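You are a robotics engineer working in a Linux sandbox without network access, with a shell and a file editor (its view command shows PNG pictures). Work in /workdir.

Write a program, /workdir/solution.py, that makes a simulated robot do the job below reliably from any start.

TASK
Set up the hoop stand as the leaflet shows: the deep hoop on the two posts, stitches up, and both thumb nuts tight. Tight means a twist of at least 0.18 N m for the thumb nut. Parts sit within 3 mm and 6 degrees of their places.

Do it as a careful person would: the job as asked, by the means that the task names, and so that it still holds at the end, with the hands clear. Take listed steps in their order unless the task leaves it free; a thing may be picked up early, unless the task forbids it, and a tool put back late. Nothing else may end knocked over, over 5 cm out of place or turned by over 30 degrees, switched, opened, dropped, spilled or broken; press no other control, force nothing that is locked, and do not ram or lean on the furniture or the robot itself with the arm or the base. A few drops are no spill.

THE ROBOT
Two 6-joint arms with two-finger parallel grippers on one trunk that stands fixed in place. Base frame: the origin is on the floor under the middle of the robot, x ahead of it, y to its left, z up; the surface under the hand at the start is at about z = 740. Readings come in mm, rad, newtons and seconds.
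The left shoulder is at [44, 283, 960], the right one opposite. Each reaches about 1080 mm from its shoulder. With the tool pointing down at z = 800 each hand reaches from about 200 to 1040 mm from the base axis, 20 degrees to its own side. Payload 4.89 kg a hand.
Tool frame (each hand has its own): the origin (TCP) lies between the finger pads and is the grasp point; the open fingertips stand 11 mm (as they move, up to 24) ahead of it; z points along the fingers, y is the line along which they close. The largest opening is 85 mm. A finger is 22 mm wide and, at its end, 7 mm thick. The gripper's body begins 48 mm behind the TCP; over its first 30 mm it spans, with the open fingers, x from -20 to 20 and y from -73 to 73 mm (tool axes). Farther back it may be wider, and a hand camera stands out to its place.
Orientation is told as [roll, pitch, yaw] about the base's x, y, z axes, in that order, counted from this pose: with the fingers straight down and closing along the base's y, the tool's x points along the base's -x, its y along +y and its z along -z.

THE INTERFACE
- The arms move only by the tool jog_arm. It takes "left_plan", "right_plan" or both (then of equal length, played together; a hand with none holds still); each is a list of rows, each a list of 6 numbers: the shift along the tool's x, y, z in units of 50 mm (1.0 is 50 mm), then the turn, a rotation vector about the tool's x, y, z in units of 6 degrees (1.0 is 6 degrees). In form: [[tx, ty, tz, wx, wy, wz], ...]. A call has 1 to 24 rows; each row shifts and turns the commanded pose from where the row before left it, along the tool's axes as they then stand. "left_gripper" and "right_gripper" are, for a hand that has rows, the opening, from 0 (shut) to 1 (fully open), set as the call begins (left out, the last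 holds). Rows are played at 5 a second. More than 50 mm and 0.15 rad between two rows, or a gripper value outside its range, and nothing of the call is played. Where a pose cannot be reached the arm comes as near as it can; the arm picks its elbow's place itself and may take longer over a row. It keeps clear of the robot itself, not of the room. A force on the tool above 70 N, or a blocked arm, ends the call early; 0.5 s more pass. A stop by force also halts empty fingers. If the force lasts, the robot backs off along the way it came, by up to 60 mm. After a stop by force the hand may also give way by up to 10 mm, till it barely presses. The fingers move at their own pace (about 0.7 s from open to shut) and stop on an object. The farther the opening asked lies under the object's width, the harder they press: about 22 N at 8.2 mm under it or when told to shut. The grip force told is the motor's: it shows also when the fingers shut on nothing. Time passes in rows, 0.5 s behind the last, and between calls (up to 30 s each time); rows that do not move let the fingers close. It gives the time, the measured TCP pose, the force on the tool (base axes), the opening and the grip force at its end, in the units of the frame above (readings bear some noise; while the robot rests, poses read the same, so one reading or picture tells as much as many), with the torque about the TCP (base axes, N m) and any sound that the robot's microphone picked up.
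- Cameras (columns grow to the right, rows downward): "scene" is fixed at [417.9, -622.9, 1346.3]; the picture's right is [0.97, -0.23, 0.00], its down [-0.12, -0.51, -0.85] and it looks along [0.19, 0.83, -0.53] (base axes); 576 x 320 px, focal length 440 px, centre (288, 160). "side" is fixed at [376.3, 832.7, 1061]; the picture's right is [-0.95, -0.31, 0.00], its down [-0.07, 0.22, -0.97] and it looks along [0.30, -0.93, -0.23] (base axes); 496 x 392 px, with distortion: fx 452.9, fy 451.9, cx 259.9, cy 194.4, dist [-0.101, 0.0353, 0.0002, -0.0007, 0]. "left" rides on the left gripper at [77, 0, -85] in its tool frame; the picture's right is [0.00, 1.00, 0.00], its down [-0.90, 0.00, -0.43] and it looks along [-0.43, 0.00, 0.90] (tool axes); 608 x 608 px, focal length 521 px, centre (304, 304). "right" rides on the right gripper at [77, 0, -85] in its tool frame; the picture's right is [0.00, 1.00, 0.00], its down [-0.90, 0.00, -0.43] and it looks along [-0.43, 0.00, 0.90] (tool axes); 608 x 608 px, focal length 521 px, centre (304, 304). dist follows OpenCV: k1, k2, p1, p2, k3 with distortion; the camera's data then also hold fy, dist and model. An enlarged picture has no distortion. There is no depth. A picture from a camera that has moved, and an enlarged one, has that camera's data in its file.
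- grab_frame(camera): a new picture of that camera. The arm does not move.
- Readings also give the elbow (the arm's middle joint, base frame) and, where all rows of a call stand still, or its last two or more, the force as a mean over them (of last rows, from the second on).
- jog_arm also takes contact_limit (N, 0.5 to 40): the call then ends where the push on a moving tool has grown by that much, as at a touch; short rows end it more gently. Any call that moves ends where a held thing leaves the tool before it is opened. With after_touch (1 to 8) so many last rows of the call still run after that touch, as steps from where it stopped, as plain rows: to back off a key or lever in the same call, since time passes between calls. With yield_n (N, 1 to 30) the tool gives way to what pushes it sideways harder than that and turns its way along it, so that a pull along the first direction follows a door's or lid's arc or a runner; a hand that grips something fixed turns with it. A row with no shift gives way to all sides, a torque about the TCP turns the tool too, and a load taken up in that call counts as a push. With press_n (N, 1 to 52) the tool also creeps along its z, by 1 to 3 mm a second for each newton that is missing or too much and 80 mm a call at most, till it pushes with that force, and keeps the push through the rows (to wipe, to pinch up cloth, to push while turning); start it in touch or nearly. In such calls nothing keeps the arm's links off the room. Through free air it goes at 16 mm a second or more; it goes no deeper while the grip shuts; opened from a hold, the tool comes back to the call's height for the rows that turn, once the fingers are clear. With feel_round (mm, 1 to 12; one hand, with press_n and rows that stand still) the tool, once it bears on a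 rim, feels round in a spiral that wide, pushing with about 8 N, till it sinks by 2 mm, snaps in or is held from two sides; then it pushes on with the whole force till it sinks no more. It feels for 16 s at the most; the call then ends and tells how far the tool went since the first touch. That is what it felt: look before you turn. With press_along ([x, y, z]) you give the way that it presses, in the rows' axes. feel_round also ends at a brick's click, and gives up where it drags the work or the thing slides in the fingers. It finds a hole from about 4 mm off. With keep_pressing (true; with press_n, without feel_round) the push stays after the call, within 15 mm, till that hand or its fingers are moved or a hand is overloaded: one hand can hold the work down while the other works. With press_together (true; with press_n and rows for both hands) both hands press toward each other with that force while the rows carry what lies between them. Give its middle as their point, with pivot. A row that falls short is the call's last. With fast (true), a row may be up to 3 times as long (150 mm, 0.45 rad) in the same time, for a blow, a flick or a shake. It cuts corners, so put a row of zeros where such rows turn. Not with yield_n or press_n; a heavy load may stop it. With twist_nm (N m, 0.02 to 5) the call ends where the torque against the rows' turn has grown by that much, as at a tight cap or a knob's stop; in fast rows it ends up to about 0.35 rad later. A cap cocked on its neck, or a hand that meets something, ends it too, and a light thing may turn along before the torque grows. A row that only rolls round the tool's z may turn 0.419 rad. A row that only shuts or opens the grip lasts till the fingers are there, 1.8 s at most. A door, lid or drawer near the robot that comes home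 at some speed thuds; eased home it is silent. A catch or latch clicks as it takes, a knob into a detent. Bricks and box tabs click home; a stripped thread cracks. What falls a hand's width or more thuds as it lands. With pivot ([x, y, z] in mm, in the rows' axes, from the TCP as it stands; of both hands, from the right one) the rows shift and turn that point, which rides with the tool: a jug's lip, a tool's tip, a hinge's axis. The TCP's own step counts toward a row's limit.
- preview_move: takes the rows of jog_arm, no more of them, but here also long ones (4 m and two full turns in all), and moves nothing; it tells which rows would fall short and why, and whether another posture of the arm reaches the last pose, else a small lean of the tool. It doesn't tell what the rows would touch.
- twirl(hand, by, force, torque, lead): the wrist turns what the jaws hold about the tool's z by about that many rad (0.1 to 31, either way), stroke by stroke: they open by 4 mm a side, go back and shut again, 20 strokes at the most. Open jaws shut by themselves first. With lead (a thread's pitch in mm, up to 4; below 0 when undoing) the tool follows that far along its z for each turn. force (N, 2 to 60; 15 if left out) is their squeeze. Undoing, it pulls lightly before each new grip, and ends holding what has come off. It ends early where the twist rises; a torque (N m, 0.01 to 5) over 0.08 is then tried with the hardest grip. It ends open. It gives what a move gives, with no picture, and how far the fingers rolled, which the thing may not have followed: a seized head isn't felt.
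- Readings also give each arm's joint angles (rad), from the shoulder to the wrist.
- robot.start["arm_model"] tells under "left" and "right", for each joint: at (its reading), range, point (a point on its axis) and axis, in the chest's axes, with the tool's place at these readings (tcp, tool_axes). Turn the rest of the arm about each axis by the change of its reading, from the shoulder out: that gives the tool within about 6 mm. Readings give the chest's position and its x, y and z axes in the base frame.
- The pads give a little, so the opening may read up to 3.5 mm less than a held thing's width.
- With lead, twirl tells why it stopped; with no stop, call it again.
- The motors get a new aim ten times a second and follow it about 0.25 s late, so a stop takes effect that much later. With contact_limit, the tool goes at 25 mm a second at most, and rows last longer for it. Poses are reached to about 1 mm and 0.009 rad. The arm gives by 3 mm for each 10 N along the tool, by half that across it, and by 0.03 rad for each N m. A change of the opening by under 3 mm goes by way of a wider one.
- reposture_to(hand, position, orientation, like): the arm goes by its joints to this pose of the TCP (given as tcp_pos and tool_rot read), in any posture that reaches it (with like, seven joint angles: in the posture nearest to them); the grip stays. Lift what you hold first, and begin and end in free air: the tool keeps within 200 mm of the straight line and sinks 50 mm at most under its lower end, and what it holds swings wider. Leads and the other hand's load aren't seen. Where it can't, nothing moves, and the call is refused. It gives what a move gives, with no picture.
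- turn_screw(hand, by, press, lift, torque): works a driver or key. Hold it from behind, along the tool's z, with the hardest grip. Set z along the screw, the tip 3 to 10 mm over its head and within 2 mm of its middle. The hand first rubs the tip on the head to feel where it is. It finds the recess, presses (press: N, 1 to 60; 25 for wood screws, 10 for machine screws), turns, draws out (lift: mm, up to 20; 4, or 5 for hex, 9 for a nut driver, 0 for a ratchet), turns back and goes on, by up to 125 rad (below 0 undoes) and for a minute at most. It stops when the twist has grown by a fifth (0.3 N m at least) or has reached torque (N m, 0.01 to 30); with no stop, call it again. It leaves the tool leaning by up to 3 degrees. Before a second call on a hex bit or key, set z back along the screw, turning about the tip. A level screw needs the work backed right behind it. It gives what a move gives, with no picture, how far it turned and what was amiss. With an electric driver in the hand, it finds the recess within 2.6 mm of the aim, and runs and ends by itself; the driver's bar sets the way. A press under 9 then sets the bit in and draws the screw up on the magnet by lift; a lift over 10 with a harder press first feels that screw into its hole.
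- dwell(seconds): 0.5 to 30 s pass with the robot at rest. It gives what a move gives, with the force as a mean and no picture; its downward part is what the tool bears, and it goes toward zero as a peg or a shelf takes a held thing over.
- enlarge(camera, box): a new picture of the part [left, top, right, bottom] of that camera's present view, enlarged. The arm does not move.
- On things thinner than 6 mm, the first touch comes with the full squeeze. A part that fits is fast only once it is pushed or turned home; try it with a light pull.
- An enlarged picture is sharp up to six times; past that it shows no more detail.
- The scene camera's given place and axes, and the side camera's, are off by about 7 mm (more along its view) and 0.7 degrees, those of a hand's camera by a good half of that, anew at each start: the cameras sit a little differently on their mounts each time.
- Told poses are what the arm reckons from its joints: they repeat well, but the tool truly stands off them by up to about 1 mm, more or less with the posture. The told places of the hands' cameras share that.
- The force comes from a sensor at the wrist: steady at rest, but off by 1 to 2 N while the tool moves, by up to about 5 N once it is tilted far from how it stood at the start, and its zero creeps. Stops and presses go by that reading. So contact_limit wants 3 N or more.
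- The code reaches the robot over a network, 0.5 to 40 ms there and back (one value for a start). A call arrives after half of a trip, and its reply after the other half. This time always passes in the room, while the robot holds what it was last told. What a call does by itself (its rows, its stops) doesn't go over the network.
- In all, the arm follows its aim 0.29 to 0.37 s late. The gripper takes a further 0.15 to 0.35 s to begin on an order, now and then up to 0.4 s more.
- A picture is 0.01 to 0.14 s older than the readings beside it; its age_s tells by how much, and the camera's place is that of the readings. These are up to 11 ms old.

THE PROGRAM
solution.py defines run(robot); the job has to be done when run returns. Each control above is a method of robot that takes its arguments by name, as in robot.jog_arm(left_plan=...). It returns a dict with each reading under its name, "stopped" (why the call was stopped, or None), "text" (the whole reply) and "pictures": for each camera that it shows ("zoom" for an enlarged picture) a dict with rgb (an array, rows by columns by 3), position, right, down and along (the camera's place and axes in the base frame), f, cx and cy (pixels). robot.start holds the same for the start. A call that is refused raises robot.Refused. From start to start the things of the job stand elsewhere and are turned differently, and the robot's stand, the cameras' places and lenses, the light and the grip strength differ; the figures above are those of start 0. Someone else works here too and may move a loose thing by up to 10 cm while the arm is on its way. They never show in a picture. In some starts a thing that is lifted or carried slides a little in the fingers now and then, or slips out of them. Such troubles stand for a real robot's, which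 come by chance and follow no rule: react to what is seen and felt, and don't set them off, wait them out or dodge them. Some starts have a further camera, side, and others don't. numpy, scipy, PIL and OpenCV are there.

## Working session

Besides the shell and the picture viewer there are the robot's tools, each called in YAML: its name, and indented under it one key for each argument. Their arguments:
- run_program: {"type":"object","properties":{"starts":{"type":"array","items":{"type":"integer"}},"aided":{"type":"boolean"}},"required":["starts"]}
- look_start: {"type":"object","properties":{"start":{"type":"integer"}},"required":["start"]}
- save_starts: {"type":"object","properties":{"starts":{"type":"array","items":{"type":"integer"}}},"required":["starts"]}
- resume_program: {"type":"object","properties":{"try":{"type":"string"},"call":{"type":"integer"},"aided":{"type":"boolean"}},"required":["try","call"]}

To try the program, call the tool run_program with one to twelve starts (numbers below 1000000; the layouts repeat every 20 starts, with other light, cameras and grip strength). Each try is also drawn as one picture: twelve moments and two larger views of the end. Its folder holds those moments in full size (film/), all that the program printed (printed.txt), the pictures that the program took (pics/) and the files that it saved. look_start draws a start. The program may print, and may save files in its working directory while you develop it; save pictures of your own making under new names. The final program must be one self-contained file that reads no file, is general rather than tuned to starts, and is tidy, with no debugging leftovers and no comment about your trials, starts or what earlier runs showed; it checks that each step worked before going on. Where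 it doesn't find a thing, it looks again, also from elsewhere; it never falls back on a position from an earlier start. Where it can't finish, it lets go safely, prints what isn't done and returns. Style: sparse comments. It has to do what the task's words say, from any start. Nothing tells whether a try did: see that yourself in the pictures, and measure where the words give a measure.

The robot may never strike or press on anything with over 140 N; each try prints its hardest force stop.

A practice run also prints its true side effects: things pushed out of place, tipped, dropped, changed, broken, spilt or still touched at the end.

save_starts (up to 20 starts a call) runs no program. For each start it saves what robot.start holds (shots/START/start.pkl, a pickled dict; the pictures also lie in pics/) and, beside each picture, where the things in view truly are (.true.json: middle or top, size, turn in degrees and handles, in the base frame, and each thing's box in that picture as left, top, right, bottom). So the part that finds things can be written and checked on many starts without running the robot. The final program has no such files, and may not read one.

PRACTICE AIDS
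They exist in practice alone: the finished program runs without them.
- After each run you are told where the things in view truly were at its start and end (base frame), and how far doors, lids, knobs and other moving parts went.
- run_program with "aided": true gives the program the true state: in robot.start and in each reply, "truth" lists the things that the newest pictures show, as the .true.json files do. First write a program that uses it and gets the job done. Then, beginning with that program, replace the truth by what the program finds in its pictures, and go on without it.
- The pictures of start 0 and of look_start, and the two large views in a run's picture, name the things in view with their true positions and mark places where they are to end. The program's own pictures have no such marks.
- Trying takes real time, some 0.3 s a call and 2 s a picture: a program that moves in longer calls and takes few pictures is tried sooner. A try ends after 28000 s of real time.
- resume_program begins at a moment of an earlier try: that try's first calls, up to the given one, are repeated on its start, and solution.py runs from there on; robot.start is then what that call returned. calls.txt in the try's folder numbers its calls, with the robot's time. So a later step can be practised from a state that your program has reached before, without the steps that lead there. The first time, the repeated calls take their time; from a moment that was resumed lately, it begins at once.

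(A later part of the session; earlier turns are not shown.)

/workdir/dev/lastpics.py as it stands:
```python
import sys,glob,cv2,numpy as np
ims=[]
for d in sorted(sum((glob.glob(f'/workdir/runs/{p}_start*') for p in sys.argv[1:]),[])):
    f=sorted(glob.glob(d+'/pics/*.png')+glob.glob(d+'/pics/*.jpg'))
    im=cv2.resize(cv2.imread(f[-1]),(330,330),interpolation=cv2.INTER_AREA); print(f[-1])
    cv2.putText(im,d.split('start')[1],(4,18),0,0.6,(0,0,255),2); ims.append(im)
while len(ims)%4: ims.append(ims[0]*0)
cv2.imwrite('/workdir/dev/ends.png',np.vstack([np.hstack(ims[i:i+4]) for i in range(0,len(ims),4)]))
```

run_program:
  starts: [216,217,218,219,52341,70414,88857,931006]

```text
start 216: the program ran to its end; ended at 1091 s after 321 calls; force stops 0; side effects: none; picture: runs/036_start216/film.png
truly, at the start (base frame, mm): hoop stand base middle [724.0, -74.0, 755.0], turned -78.0 degrees; square post middle [525.0, 18.0, 803.0], turned -90.0 degrees; square post middle [525.0, -38.0, 803.0], turned -90.0 degrees; deep embroidery hoop middle [604.0, 172.0, 748.0], turned 0.0 degrees; thumb nut middle [598.0, -79.0, 747.0], turned 53.0 degrees; thumb nut middle [620.0, 0.0, 747.0], turned 0.0 degrees; bearing ring middle [515.0, -410.0, 745.0], turned -90.0 degrees; notched arm middle [640.0, -327.0, 750.0], turned 180.0 degrees; red tape gun middle [664.0, 352.0, 769.0], turned 10.0 degrees; notched arm middle [640.0, -269.0, 750.0], turned -180.0 degrees; bearing ring middle [515.0, -480.0, 745.0], turned -90.0 degrees; swift knob middle [515.0, -553.0, 752.0], turned -90.0 degrees; swift foot middle [685.0, -495.0, 789.0], turned -90.0 degrees; swift peg middle [535.0, -675.0, 786.0], turned -90.0 degrees; brown carton right wall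 middle [620.0, 530.0, 744.0], turned to 2.0 degrees (shut 90.0, open 0.0); brown carton right top flap middle [700.0, 530.0, 744.0], turned to -0.0 degrees (shut 90.0, open 0.0)
truly, at the end (base frame, mm): hoop stand base middle [724.0, -74.0, 755.0], turned -78.0 degrees; square post middle [706.0, 12.0, 813.0], turned -81.0 degrees; square post middle [742.0, -160.0, 813.0], turned 99.0 degrees; deep embroidery hoop middle [729.0, -73.0, 863.0], turned -78.0 degrees; thumb nut middle [742.0, -160.0, 876.0], turned 111.0 degrees; thumb nut middle [706.0, 12.0, 876.0], turned 79.0 degrees; swift peg middle [535.0, -675.0, 786.0], turned -90.0 degrees; swift knob middle [515.0, -553.0, 752.0], turned -90.0 degrees; swift peg middle [585.0, -675.0, 786.0], turned -90.0 degrees; bearing ring middle [515.0, -480.0, 745.0], turned -90.0 degrees; swift peg middle [635.0, -675.0, 786.0], turned -90.0 degrees; bearing ring middle [515.0, -410.0, 745.0], turned -90.0 degrees; brown carton back wall middle [620.0, 560.0, 751.0], turned to 178.0 degrees (shut 90.0, open 0.0); swift peg middle [685.0, -675.0, 786.0], turned -90.0 degrees
truly, parts that move: brown carton right wall turns from 90 (shut) to 0 (open) degrees: 2 at the start, 2 to 2 on the way, 2 at the end; brown carton right top flap turns from 90 (shut) to 0 (open) degrees: -0 at the start, -0 to -0 on the way, -0 at the end; brown carton back top flap turns from 90 (shut) to 0 (open) degrees: 0 at the start, 0 to 0 on the way, 0 at the end; brown carton back wall turns from 90 (shut) to 0 (open) degrees: 178 at the start, 178 to 178 on the way, 178 at the end
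Setback: the thumb nut is not where it was.
The hoop stand is set up.

start 217: the program ran to its end; ended at 985 s after 306 calls; force stops 0; side effects: none; picture: runs/036_start217/film.png
truly, at the start (base frame, mm): hoop stand base middle [787.0, -60.0, 755.0], turned -102.0 degrees; square post middle [575.0, 18.0, 803.0], turned -90.0 degrees; square post middle [575.0, -38.0, 803.0], turned -90.0 degrees; deep embroidery hoop middle [583.0, 151.0, 748.0], turned -3.0 degrees; thumb nut middle [664.0, -21.0, 747.0], turned 110.0 degrees; thumb nut middle [660.0, -158.0, 747.0], turned -130.0 degrees; red tape gun middle [714.0, 352.0, 769.0], turned 10.0 degrees; notched arm middle [690.0, -269.0, 750.0], turned -180.0 degrees; notched arm middle [690.0, -327.0, 750.0], turned 180.0 degrees; bearing ring middle [565.0, -410.0, 745.0], turned -90.0 degrees; swift foot middle [735.0, -495.0, 789.0], turned -90.0 degrees; brown carton right wall middle [670.0, 530.0, 744.0], turned to 2.0 degrees (shut 90.0, open 0.0); brown carton right top flap middle [750.0, 530.0, 744.0], turned to -0.0 degrees (shut 90.0, open 0.0); brown carton right bottom flap middle [590.0, 530.0, 744.0], turned to -0.0 degrees (shut 90.0, open 0.0); brown carton back wall middle [670.0, 560.0, 751.0], turned to 178.0 degrees (shut 90.0, open 0.0); skein swift leaflet middle [984.0, -475.0, 873.0], turned -90.0 degrees
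truly, at the end (base frame, mm): hoop stand base middle [787.0, -60.0, 755.0], turned -102.0 degrees; square post middle [805.0, 26.0, 813.0], turned -104.0 degrees; square post middle [769.0, -146.0, 813.0], turned 76.0 degrees; deep embroidery hoop middle [792.0, -62.0, 863.0], turned -101.0 degrees; thumb nut middle [805.0, 26.0, 876.0], turned -128.0 degrees; thumb nut middle [769.0, -146.0, 876.0], turned -95.0 degrees; swift peg middle [585.0, -675.0, 786.0], turned -90.0 degrees; swift knob middle [565.0, -553.0, 752.0], turned -90.0 degrees; brown carton back bottom flap middle [586.0, 560.0, 751.0], turned to 0.0 degrees (shut 90.0, open 0.0); swift peg middle [635.0, -675.0, 786.0], turned -90.0 degrees; brown carton front bottom flap middle [586.0, 700.0, 742.0], turned to 0.0 degrees (shut 90.0, open 0.0); bearing ring middle [565.0, -480.0, 745.0], turned -90.0 degrees; brown carton right bottom flap middle [590.0, 530.0, 744.0], turned to -0.0 degrees (shut 90.0, open 0.0); brown carton left bottom flap middle [590.0, 730.0, 748.0], turned to 0.0 degrees (shut 90.0, open 0.0); bearing ring middle [565.0, -410.0, 745.0], turned -90.0 degrees; swift peg middle [685.0, -675.0, 786.0], turned -90.0 degrees
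truly, parts that move: brown carton right wall turns from 90 (shut) to 0 (open) degrees: 2 at the start, 2 to 2 on the way, 2 at the end; brown carton right top flap turns from 90 (shut) to 0 (open) degrees: -0 at the start, -0 to -0 on the way, -0 at the end; brown carton right bottom flap turns from 90 (shut) to 0 (open) degrees: -0 at the start, -0 to -0 on the way, -0 at the end; brown carton back wall turns from 90 (shut) to 0 (open) degrees: 178 at the start, 178 to 178 on the way, 178 at the end; brown carton back top flap turns from 90 (shut) to 0 (open) degrees: 0 at the start, 0 to 0 on the way, 0 at the end; brown carton back bottom flap turns from 90 (shut) to 0 (open) degrees: 0 at the start, 0 to 0 on the way, 0 at the end; brown carton front bottom flap turns from 90 (shut) to 0 (open) degrees: 0 at the start, 0 to 0 on the way, 0 at the end; brown carton left bottom flap turns from 90 (shut) to 0 (open) degrees: 0 at the start, 0 to 0 on the way, 0 at the end
The hoop stand is set up.

start 218: the program ran to its end; ended at 886 s after 286 calls; force stops 0; side effects: none; picture: runs/036_start218/film.png
truly, at the start (base frame, mm): hoop stand base middle [645.0, -18.0, 755.0], turned 175.0 degrees; square post middle [475.0, 118.0, 803.0], turned -90.0 degrees; square post middle [475.0, 62.0, 803.0], turned -90.0 degrees; deep embroidery hoop middle [614.0, 272.0, 748.0], turned 0.0 degrees; thumb nut middle [654.0, 126.0, 747.0], turned -139.0 degrees; thumb nut middle [446.0, 268.0, 747.0], turned 121.0 degrees; notched arm middle [590.0, -227.0, 750.0], turned 180.0 degrees; bearing ring middle [465.0, -310.0, 745.0], turned -90.0 degrees; notched arm middle [590.0, -169.0, 750.0], turned -180.0 degrees; red tape gun middle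 [614.0, 452.0, 769.0], turned 10.0 degrees; bearing ring middle [465.0, -380.0, 745.0], turned -90.0 degrees; swift foot middle [635.0, -395.0, 789.0], turned -90.0 degrees; hoop stand leaflet middle [884.0, 120.0, 873.0], turned -90.0 degrees; swift knob middle [465.0, -453.0, 752.0], turned -90.0 degrees
truly, at the end (base frame, mm): hoop stand base middle [645.0, -18.0, 755.0], turned 175.0 degrees; square post middle [733.0, -25.0, 813.0], turned -7.0 degrees; square post middle [557.0, -10.0, 813.0], turned -97.0 degrees; deep embroidery hoop middle [646.0, -13.0, 863.0], turned -5.0 degrees; thumb nut middle [557.0, -10.0, 876.0], turned -127.0 degrees; thumb nut middle [733.0, -25.0, 876.0], turned 86.0 degrees; swift peg middle [485.0, -575.0, 786.0], turned -90.0 degrees; swift peg middle [535.0, -575.0, 786.0], turned -90.0 degrees; brown carton back bottom flap middle [486.0, 660.0, 751.0], turned to 0.0 degrees (shut 90.0, open 0.0); brown carton right bottom flap middle [490.0, 630.0, 744.0], turned to -0.0 degrees (shut 90.0, open 0.0); swift peg middle [585.0, -575.0, 786.0], turned -90.0 degrees; swift knob middle [465.0, -453.0, 752.0], turned -90.0 degrees; brown carton back wall middle [570.0, 660.0, 751.0], turned to 178.0 degrees (shut 90.0, open 0.0); brown carton right wall middle [570.0, 630.0, 744.0], turned to 2.0 degrees (shut 90.0, open 0.0); brown carton front bottom flap middle [486.0, 800.0, 742.0], turned to 0.0 degrees (shut 90.0, open 0.0); brown carton left bottom flap middle [490.0, 830.0, 748.0], turned to 0.0 degrees (shut 90.0, open 0.0)
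truly, parts that move: brown carton back bottom flap turns from 90 (shut) to 0 (open) degrees: 0 at the start, 0 to 0 on the way, 0 at the end; brown carton right bottom flap turns from 90 (shut) to 0 (open) degrees: -0 at the start, -0 to -0 on the way, -0 at the end; brown carton back wall turns from 90 (shut) to 0 (open) degrees: 178 at the start, 178 to 178 on the way, 178 at the end; brown carton right wall turns from 90 (shut) to 0 (open) degrees: 2 at the start, 2 to 2 on the way, 2 at the end; brown carton front bottom flap turns from 90 (shut) to 0 (open) degrees: 0 at the start, 0 to 0 on the way, 0 at the end; brown carton left bottom flap turns from 90 (shut) to 0 (open) degrees: 0 at the start, 0 to 0 on the way, 0 at the end; brown carton left wall turns from 90 (shut) to 0 (open) degrees: 2 at the start, 2 to 2 on the way, 2 at the end; brown carton back top flap turns from 90 (shut) to 0 (open) degrees: 0 at the start, 0 to 0 on the way, 0 at the end
The hoop stand is set up.

start 219: the program ran to its end; ended at 917 s after 295 calls; force stops 0; side effects: none; picture: runs/036_start219/film.png
truly, at the start (base frame, mm): hoop stand base middle [690.0, -64.0, 755.0], turned -106.0 degrees; square post middle [575.0, 18.0, 803.0], turned -90.0 degrees; square post middle [575.0, -38.0, 803.0], turned -90.0 degrees; deep embroidery hoop middle [719.0, 168.0, 748.0], turned 2.0 degrees; thumb nut middle [538.0, -173.0, 747.0], turned 171.0 degrees; thumb nut middle [816.0, -75.0, 747.0], turned -72.0 degrees; bearing ring middle [565.0, -410.0, 745.0], turned -90.0 degrees; notched arm middle [690.0, -269.0, 750.0], turned -180.0 degrees; notched arm middle [690.0, -327.0, 750.0], turned 180.0 degrees; bearing ring middle [565.0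, -480.0, 745.0], turned -90.0 degrees; red tape gun middle [714.0, 352.0, 769.0], turned 10.0 degrees; swift knob middle [565.0, -553.0, 752.0], turned -90.0 degrees; swift foot middle [735.0, -495.0, 789.0], turned -90.0 degrees
truly, at the end (base frame, mm): hoop stand base middle [690.0, -64.0, 755.0], turned -106.0 degrees; square post middle [714.0, 21.0, 813.0], turned -108.0 degrees; square post middle [667.0, -148.0, 813.0], turned 72.0 degrees; deep embroidery hoop middle [695.0, -66.0, 863.0], turned -105.0 degrees; thumb nut middle [667.0, -148.0, 876.0], turned -157.0 degrees; thumb nut middle [714.0, 21.0, 876.0], turned -159.0 degrees; swift peg middle [585.0, -675.0, 786.0], turned -90.0 degrees; swift knob middle [565.0, -553.0, 752.0], turned -90.0 degrees; brown carton back bottom flap middle [586.0, 560.0, 751.0], turned to 0.0 degrees (shut 90.0, open 0.0); swift peg middle [635.0, -675.0, 786.0], turned -90.0 degrees; bearing ring middle [565.0, -480.0, 745.0], turned -90.0 degrees; bearing ring middle [565.0, -410.0, 745.0], turned -90.0 degrees; swift peg middle [685.0, -675.0, 786.0], turned -90.0 degrees
truly, parts that move: brown carton back bottom flap turns from 90 (shut) to 0 (open) degrees: 0 at the start, 0 to 0 on the way, 0 at the end; brown carton right wall turns from 90 (shut) to 0 (open) degrees: 2 at the start, 2 to 2 on the way, 2 at the end; brown carton back top flap turns from 90 (shut) to 0 (open) degrees: 0 at the start, 0 to 0 on the way, 0 at the end; brown carton back wall turns from 90 (shut) to 0 (open) degrees: 178 at the start, 178 to 178 on the way, 178 at the end
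The hoop stand is set up.

start 52341: the program ran to its end; ended at 953 s after 310 calls; force stops 0; side effects: none; picture: runs/036_start52341/film.png
truly, at the start (base frame, mm): hoop stand base middle [551.0, -8.0, 755.0], turned 68.0 degrees; square post middle [425.0, 118.0, 803.0], turned -90.0 degrees; square post middle [425.0, 62.0, 803.0], turned -90.0 degrees; deep embroidery hoop middle [572.0, 263.0, 748.0], turned 4.0 degrees; thumb nut middle [367.0, 87.0, 747.0], turned 108.0 degrees; thumb nut middle [422.0, 190.0, 747.0], turned 24.0 degrees; red tape gun middle [564.0, 452.0, 769.0], turned 10.0 degrees; skein swift leaflet middle [834.0, -375.0, 873.0], turned -90.0 degrees; hoop stand leaflet middle [813.0, 118.0, 873.0], turned -93.0 degrees; notched arm middle [540.0, -227.0, 750.0], turned 180.0 degrees; swift foot middle [585.0, -395.0, 789.0], turned -90.0 degrees; notched arm middle [540.0, -169.0, 750.0], turned -180.0 degrees; brown carton back top flap middle [604.0, 660.0, 751.0], turned to 0.0 degrees (shut 90.0, open 0.0); bearing ring middle [415.0, -310.0, 745.0], turned -90.0 degrees; bearing ring middle [415.0, -380.0, 745.0], turned -90.0 degrees; swift peg middle [585.0, -575.0, 786.0], turned -90.0 degrees
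truly, at the end (base frame, mm): hoop stand base middle [551.0, -8.0, 755.0], turned 68.0 degrees; square post middle [518.0, -89.0, 813.0], turned -114.0 degrees; square post middle [585.0, 74.0, 813.0], turned 65.0 degrees; deep embroidery hoop middle [556.0, -10.0, 863.0], turned -112.0 degrees; thumb nut middle [518.0, -89.0, 876.0], turned 146.0 degrees; thumb nut middle [585.0, 74.0, 876.0], turned 81.0 degrees; swift peg middle [435.0, -575.0, 786.0], turned -90.0 degrees; swift peg middle [485.0, -575.0, 786.0], turned -90.0 degrees; swift peg middle [535.0, -575.0, 786.0], turned -90.0 degrees; swift knob middle [415.0, -453.0, 752.0], turned -90.0 degrees; brown carton back wall middle [520.0, 660.0, 751.0], turned to 178.0 degrees (shut 90.0, open 0.0); swift peg middle [585.0, -575.0, 786.0], turned -90.0 degrees; bearing ring middle [415.0, -380.0, 745.0], turned -90.0 degrees; brown carton back top flap middle [604.0, 660.0, 751.0], turned to 0.0 degrees (shut 90.0, open 0.0); red tape gun middle [564.0, 452.0, 769.0], turned 10.0 degrees; bearing ring middle [415.0, -310.0, 745.0], turned -90.0 degrees
truly, parts that move: brown carton back top flap turns from 90 (shut) to 0 (open) degrees: 0 at the start, 0 to 0 on the way, 0 at the end; brown carton back wall turns from 90 (shut) to 0 (open) degrees: 178 at the start, 178 to 178 on the way, 178 at the end; brown carton right wall turns from 90 (shut) to 0 (open) degrees: 2 at the start, 2 to 2 on the way, 2 at the end
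The hoop stand is set up.

start 70414: the program ran to its end; ended at 879 s after 277 calls; force stops 0; side effects: none; picture: runs/036_start70414/film.png
truly, at the start (base frame, mm): hoop stand base middle [783.0, 50.0, 755.0], turned 12.0 degrees; square post middle [625.0, 68.0, 803.0], turned -90.0 degrees; square post middle [625.0, 12.0, 803.0], turned -90.0 degrees; deep embroidery hoop middle [760.0, 217.0, 748.0], turned 1.0 degrees; thumb nut middle [759.0, -102.0, 747.0], turned 29.0 degrees; thumb nut middle [621.0, 258.0, 747.0], turned 51.0 degrees; bearing ring middle [615.0, -360.0, 745.0], turned -90.0 degrees; notched arm middle [740.0, -277.0, 750.0], turned -180.0 degrees; bearing ring middle [615.0, -430.0, 745.0], turned -90.0 degrees; swift foot middle [785.0, -445.0, 789.0], turned -90.0 degrees; notched arm middle [740.0, -219.0, 750.0], turned -180.0 degrees; swift knob middle [615.0, -503.0, 752.0], turned -90.0 degrees; red tape gun middle [764.0, 402.0, 769.0], turned 10.0 degrees; swift peg middle [685.0, -625.0, 786.0], turned -90.0 degrees; swift peg middle [735.0, -625.0, 786.0], turned -90.0 degrees; swift peg middle [635.0, -625.0, 786.0], turned -90.0 degrees
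truly, at the end (base frame, mm): hoop stand base middle [783.0, 50.0, 755.0], turned 12.0 degrees; square post middle [697.0, 31.0, 813.0], turned -80.0 degrees; square post middle [869.0, 68.0, 813.0], turned -80.0 degrees; deep embroidery hoop middle [781.0, 55.0, 863.0], turned 13.0 degrees; thumb nut middle [869.0, 68.0, 876.0], turned 55.0 degrees; thumb nut middle [697.0, 31.0, 876.0], turned 38.0 degrees; swift peg middle [635.0, -625.0, 786.0], turned -90.0 degrees; swift knob middle [615.0, -503.0, 752.0], turned -90.0 degrees; brown carton back bottom flap middle [636.0, 610.0, 751.0], turned to 0.0 degrees (shut 90.0, open 0.0); brown carton right bottom flap middle [640.0, 580.0, 744.0], turned to -0.0 degrees (shut 90.0, open 0.0); swift peg middle [685.0, -625.0, 786.0], turned -90.0 degrees
truly, parts that move: brown carton right bottom flap turns from 90 (shut) to 0 (open) degrees: -0 at the start, -0 to -0 on the way, -0 at the end; brown carton right wall turns from 90 (shut) to 0 (open) degrees: 2 at the start, 2 to 2 on the way, 2 at the end; brown carton back bottom flap turns from 90 (shut) to 0 (open) degrees: 0 at the start, 0 to 0 on the way, 0 at the end; brown carton back wall turns from 90 (shut) to 0 (open) degrees: 178 at the start, 178 to 178 on the way, 178 at the end; brown carton right top flap turns from 90 (shut) to 0 (open) degrees: -0 at the start, -0 to -0 on the way, -0 at the end; brown carton back top flap turns from 90 (shut) to 0 (open) degrees: 0 at the start, 0 to 0 on the way, 0 at the end; brown carton front bottom flap turns from 90 (shut) to 0 (open) degrees: 0 at the start, 0 to 0 on the way, 0 at the end
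The hoop stand is set up.

start 88857: the program ran to its end; ended at 1230 s after 399 calls; force stops 0; side effects: none; picture: runs/036_start88857/film.png
truly, at the start (base frame, mm): hoop stand base middle [787.0, -60.0, 755.0], turned -102.0 degrees; square post middle [575.0, 18.0, 803.0], turned -90.0 degrees; square post middle [575.0, -38.0, 803.0], turned -90.0 degrees; deep embroidery hoop middle [583.0, 151.0, 748.0], turned -3.0 degrees; thumb nut middle [664.0, -21.0, 747.0], turned 110.0 degrees; thumb nut middle [660.0, -158.0, 747.0], turned -130.0 degrees; red tape gun middle [714.0, 352.0, 769.0], turned 10.0 degrees; notched arm middle [690.0, -269.0, 750.0], turned -180.0 degrees; notched arm middle [690.0, -327.0, 750.0], turned 180.0 degrees; bearing ring middle [565.0, -410.0, 745.0], turned -90.0 degrees; bearing ring middle [565.0, -480.0, 745.0], turned -90.0 degrees; swift foot middle [735.0, -495.0, 789.0], turned -90.0 degrees; swift knob middle [565.0, -553.0, 752.0], turned -90.0 degrees; brown carton back bottom flap middle [586.0, 560.0, 751.0], turned to 0.0 degrees (shut 90.0, open 0.0); hoop stand leaflet middle [974.0, 32.0, 873.0], turned -92.0 degrees
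truly, at the end (base frame, mm): hoop stand base middle [787.0, -60.0, 755.0], turned -102.0 degrees; square post middle [805.0, 26.0, 814.0], turned -104.0 degrees; square post middle [769.0, -146.0, 814.0], turned 76.0 degrees; deep embroidery hoop middle [792.0, -62.0, 863.0], turned -101.0 degrees; thumb nut middle [805.0, 26.0, 876.0], turned 132.0 degrees; thumb nut middle [769.0, -146.0, 876.0], turned -88.0 degrees; swift peg middle [585.0, -675.0, 786.0], turned -90.0 degrees; swift knob middle [565.0, -553.0, 752.0], turned -90.0 degrees; brown carton back bottom flap middle [586.0, 560.0, 751.0], turned to 0.0 degrees (shut 90.0, open 0.0); swift peg middle [635.0, -675.0, 786.0], turned -90.0 degrees; bearing ring middle [565.0, -480.0, 745.0], turned -90.0 degrees; bearing ring middle [565.0, -410.0, 745.0], turned -90.0 degrees; swift peg middle [685.0, -675.0, 786.0], turned -90.0 degrees
truly, parts that move: brown carton back bottom flap turns from 90 (shut) to 0 (open) degrees: 0 at the start, 0 to 0 on the way, 0 at the end; brown carton right wall turns from 90 (shut) to 0 (open) degrees: 2 at the start, 2 to 2 on the way, 2 at the end
Setback: the post does not sit in the fingers as it should.
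The hoop stand is set up.

start 931006: the program ran to its end; ended at 1439 s after 456 calls; force stops 0; side effects: none; picture: runs/036_start931006/film.png
truly, at the start (base frame, mm): hoop stand base middle [804.0, -18.0, 755.0], turned 82.0 degrees; square post middle [575.0, 118.0, 803.0], turned -90.0 degrees; square post middle [575.0, 62.0, 803.0], turned -90.0 degrees; deep embroidery hoop middle [745.0, 241.0, 748.0], turned -90.0 degrees; thumb nut middle [649.0, 17.0, 747.0], turned -137.0 degrees; thumb nut middle [615.0, 248.0, 747.0], turned -154.0 degrees; bearing ring middle [565.0, -310.0, 745.0], turned -90.0 degrees; notched arm middle [690.0, -227.0, 750.0], turned 180.0 degrees; notched arm middle [690.0, -169.0, 750.0], turned -180.0 degrees; bearing ring middle [565.0, -380.0, 745.0], turned -90.0 degrees; swift knob middle [565.0, -453.0, 752.0], turned -90.0 degrees; swift foot middle [735.0, -395.0, 789.0], turned -90.0 degrees; red tape gun middle [714.0, 452.0, 769.0], turned 10.0 degrees; swift peg middle [585.0, -575.0, 786.0], turned -90.0 degrees; hoop stand leaflet middle [977.0, 126.0, 873.0], turned -91.0 degrees; swift peg middle [635.0, -575.0, 786.0], turned -90.0 degrees
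truly, at the end (base frame, mm): hoop stand base middle [803.0, -18.0, 755.0], turned 82.0 degrees; square post middle [815.0, 69.0, 813.0], turned 80.0 degrees; square post middle [792.0, -105.0, 813.0], turned 80.0 degrees; deep embroidery hoop middle [808.0, -19.0, 863.0], turned -98.0 degrees; thumb nut middle [815.0, 69.0, 876.0], turned -164.0 degrees; thumb nut middle [792.0, -105.0, 876.0], turned -157.0 degrees; swift peg middle [585.0, -575.0, 786.0], turned -90.0 degrees; brown carton back bottom flap middle [586.0, 660.0, 751.0], turned to 0.0 degrees (shut 90.0, open 0.0); swift peg middle [635.0, -575.0, 786.0], turned -90.0 degrees; brown carton right bottom flap middle [590.0, 630.0, 744.0], turned to -0.0 degrees (shut 90.0, open 0.0); swift knob middle [565.0, -453.0, 752.0], turned -90.0 degrees; brown carton front bottom flap middle [586.0, 800.0, 742.0], turned to 0.0 degrees (shut 90.0, open 0.0); swift peg middle [685.0, -575.0, 786.0], turned -90.0 degrees; brown carton left bottom flap middle [590.0, 830.0, 748.0], turned to 0.0 degrees (shut 90.0, open 0.0)
truly, parts that move: brown carton back bottom flap turns from 90 (shut) to 0 (open) degrees: 0 at the start, 0 to 0 on the way, 0 at the end; brown carton right bottom flap turns from 90 (shut) to 0 (open) degrees: -0 at the start, -0 to -0 on the way, -0 at the end; brown carton front bottom flap turns from 90 (shut) to 0 (open) degrees: 0 at the start, 0 to 0 on the way, 0 at the end; brown carton right wall turns from 90 (shut) to 0 (open) degrees: 2 at the start, 2 to 2 on the way, 2 at the end; brown carton back top flap turns from 90 (shut) to 0 (open) degrees: 0 at the start, 0 to 0 on the way, 0 at the end; brown carton back wall turns from 90 (shut) to 0 (open) degrees: 178 at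 the start, 178 to 178 on the way, 178 at the end; brown carton left bottom flap turns from 90 (shut) to 0 (open) degrees: 0 at the start, 0 to 0 on the way, 0 at the end
Setback: the left hand was stopped in row 7 (left hand): the held thing left the tool; the commanded pose is now the measured one.
Setback: the thumb nut has slipped.
Setback: the right hand was stopped in row 12 (right hand): the held thing left the tool; the commanded pose is now the measured one.
Setback: the left hand was stopped in row 13 (left hand): the held thing left the tool; the commanded pose is now the measured one.
The hoop stand is set up.
```

```bash
cd /workdir; python3 dev/lastpics.py 035 036 >/dev/null; md5sum solution.py runs/036_start216/solution.py runs/034_start200/solution.py; grep -c Setback runs/03[456]_start*/printed.txt | grep -v ':0'; grep -lE "slipped|left the tool|does not sit" runs/03[456]_start*/printed.txt | wc -l; grep -l "not where it was" runs/03[456]_start*/printed.txt | wc -l
```

```text
ed9e5b6cb3ac96d64059e181f884d88f  solution.py
ed9e5b6cb3ac96d64059e181f884d88f  runs/036_start216/solution.py
ed9e5b6cb3ac96d64059e181f884d88f  runs/034_start200/solution.py
runs/034_start200/printed.txt:2
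runs/034_start201/printed.txt:5
runs/034_start205/printed.txt:1
runs/034_start207/printed.txt:2
runs/035_start209/printed.txt:2
runs/035_start210/printed.txt:2
runs/035_start212/printed.txt:1
runs/035_start215/printed.txt:1
runs/036_start216/printed.txt:1
runs/036_start88857/printed.txt:1
runs/036_start931006/printed.txt:4
8
4
```

View /workdir/dev/ends.png

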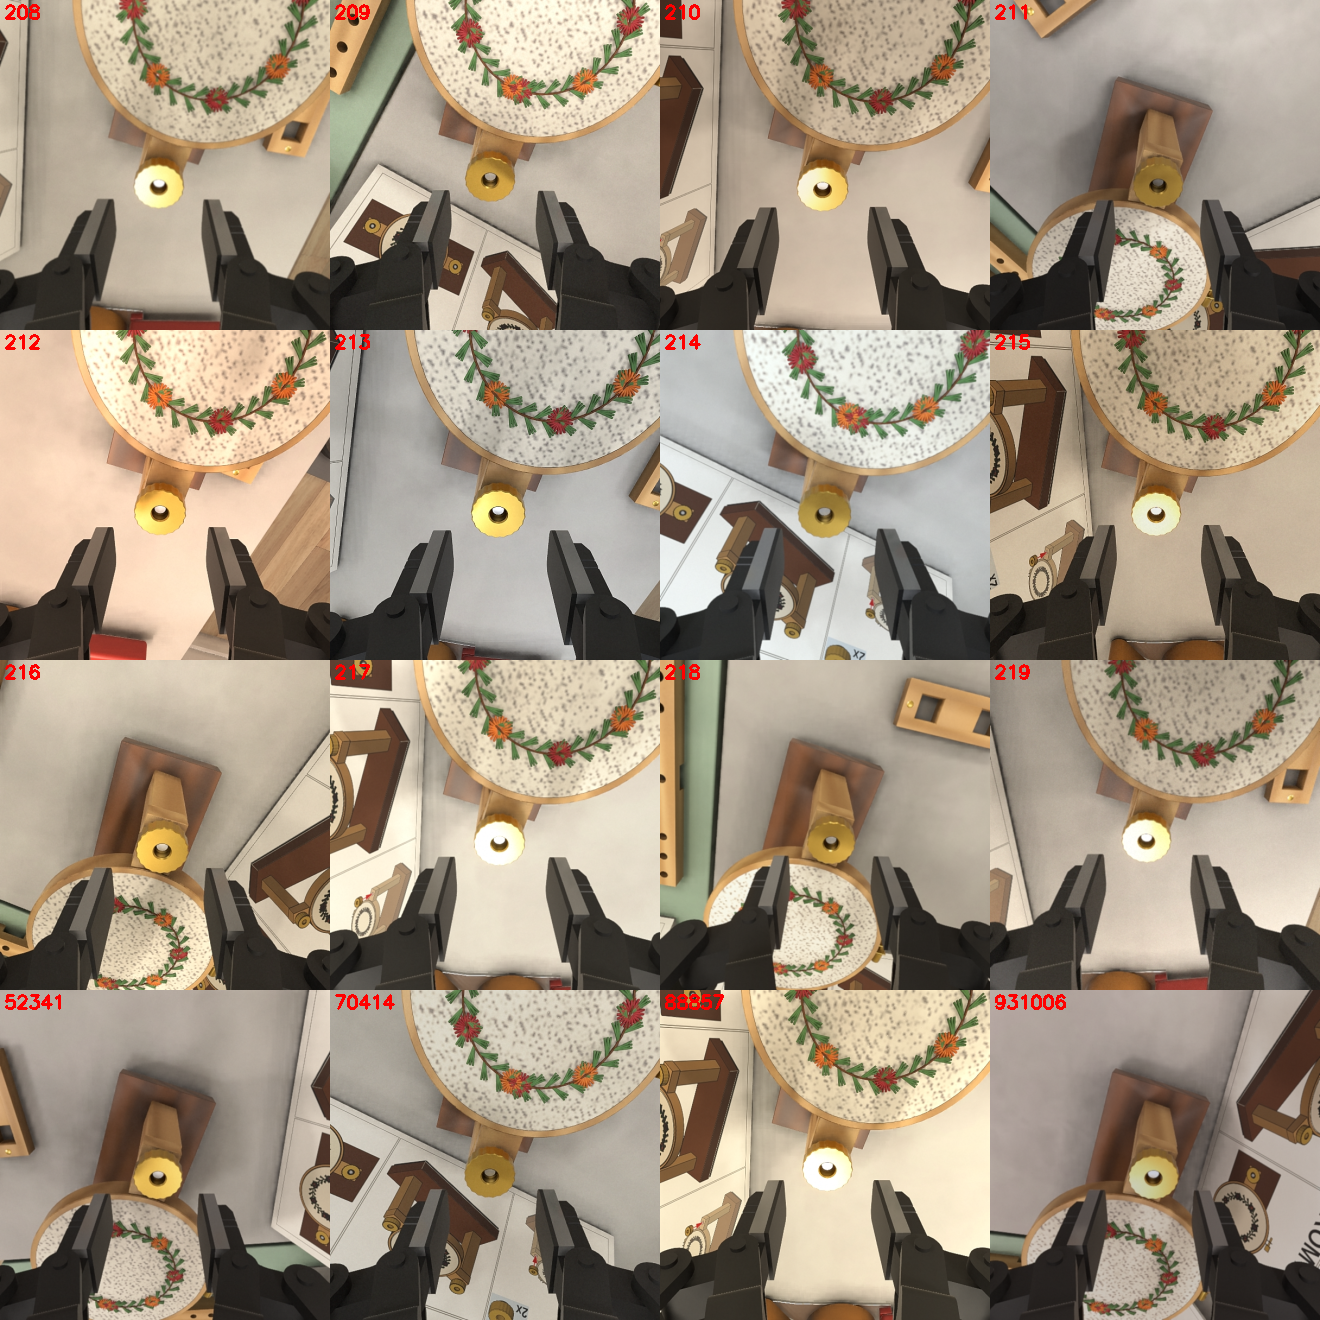

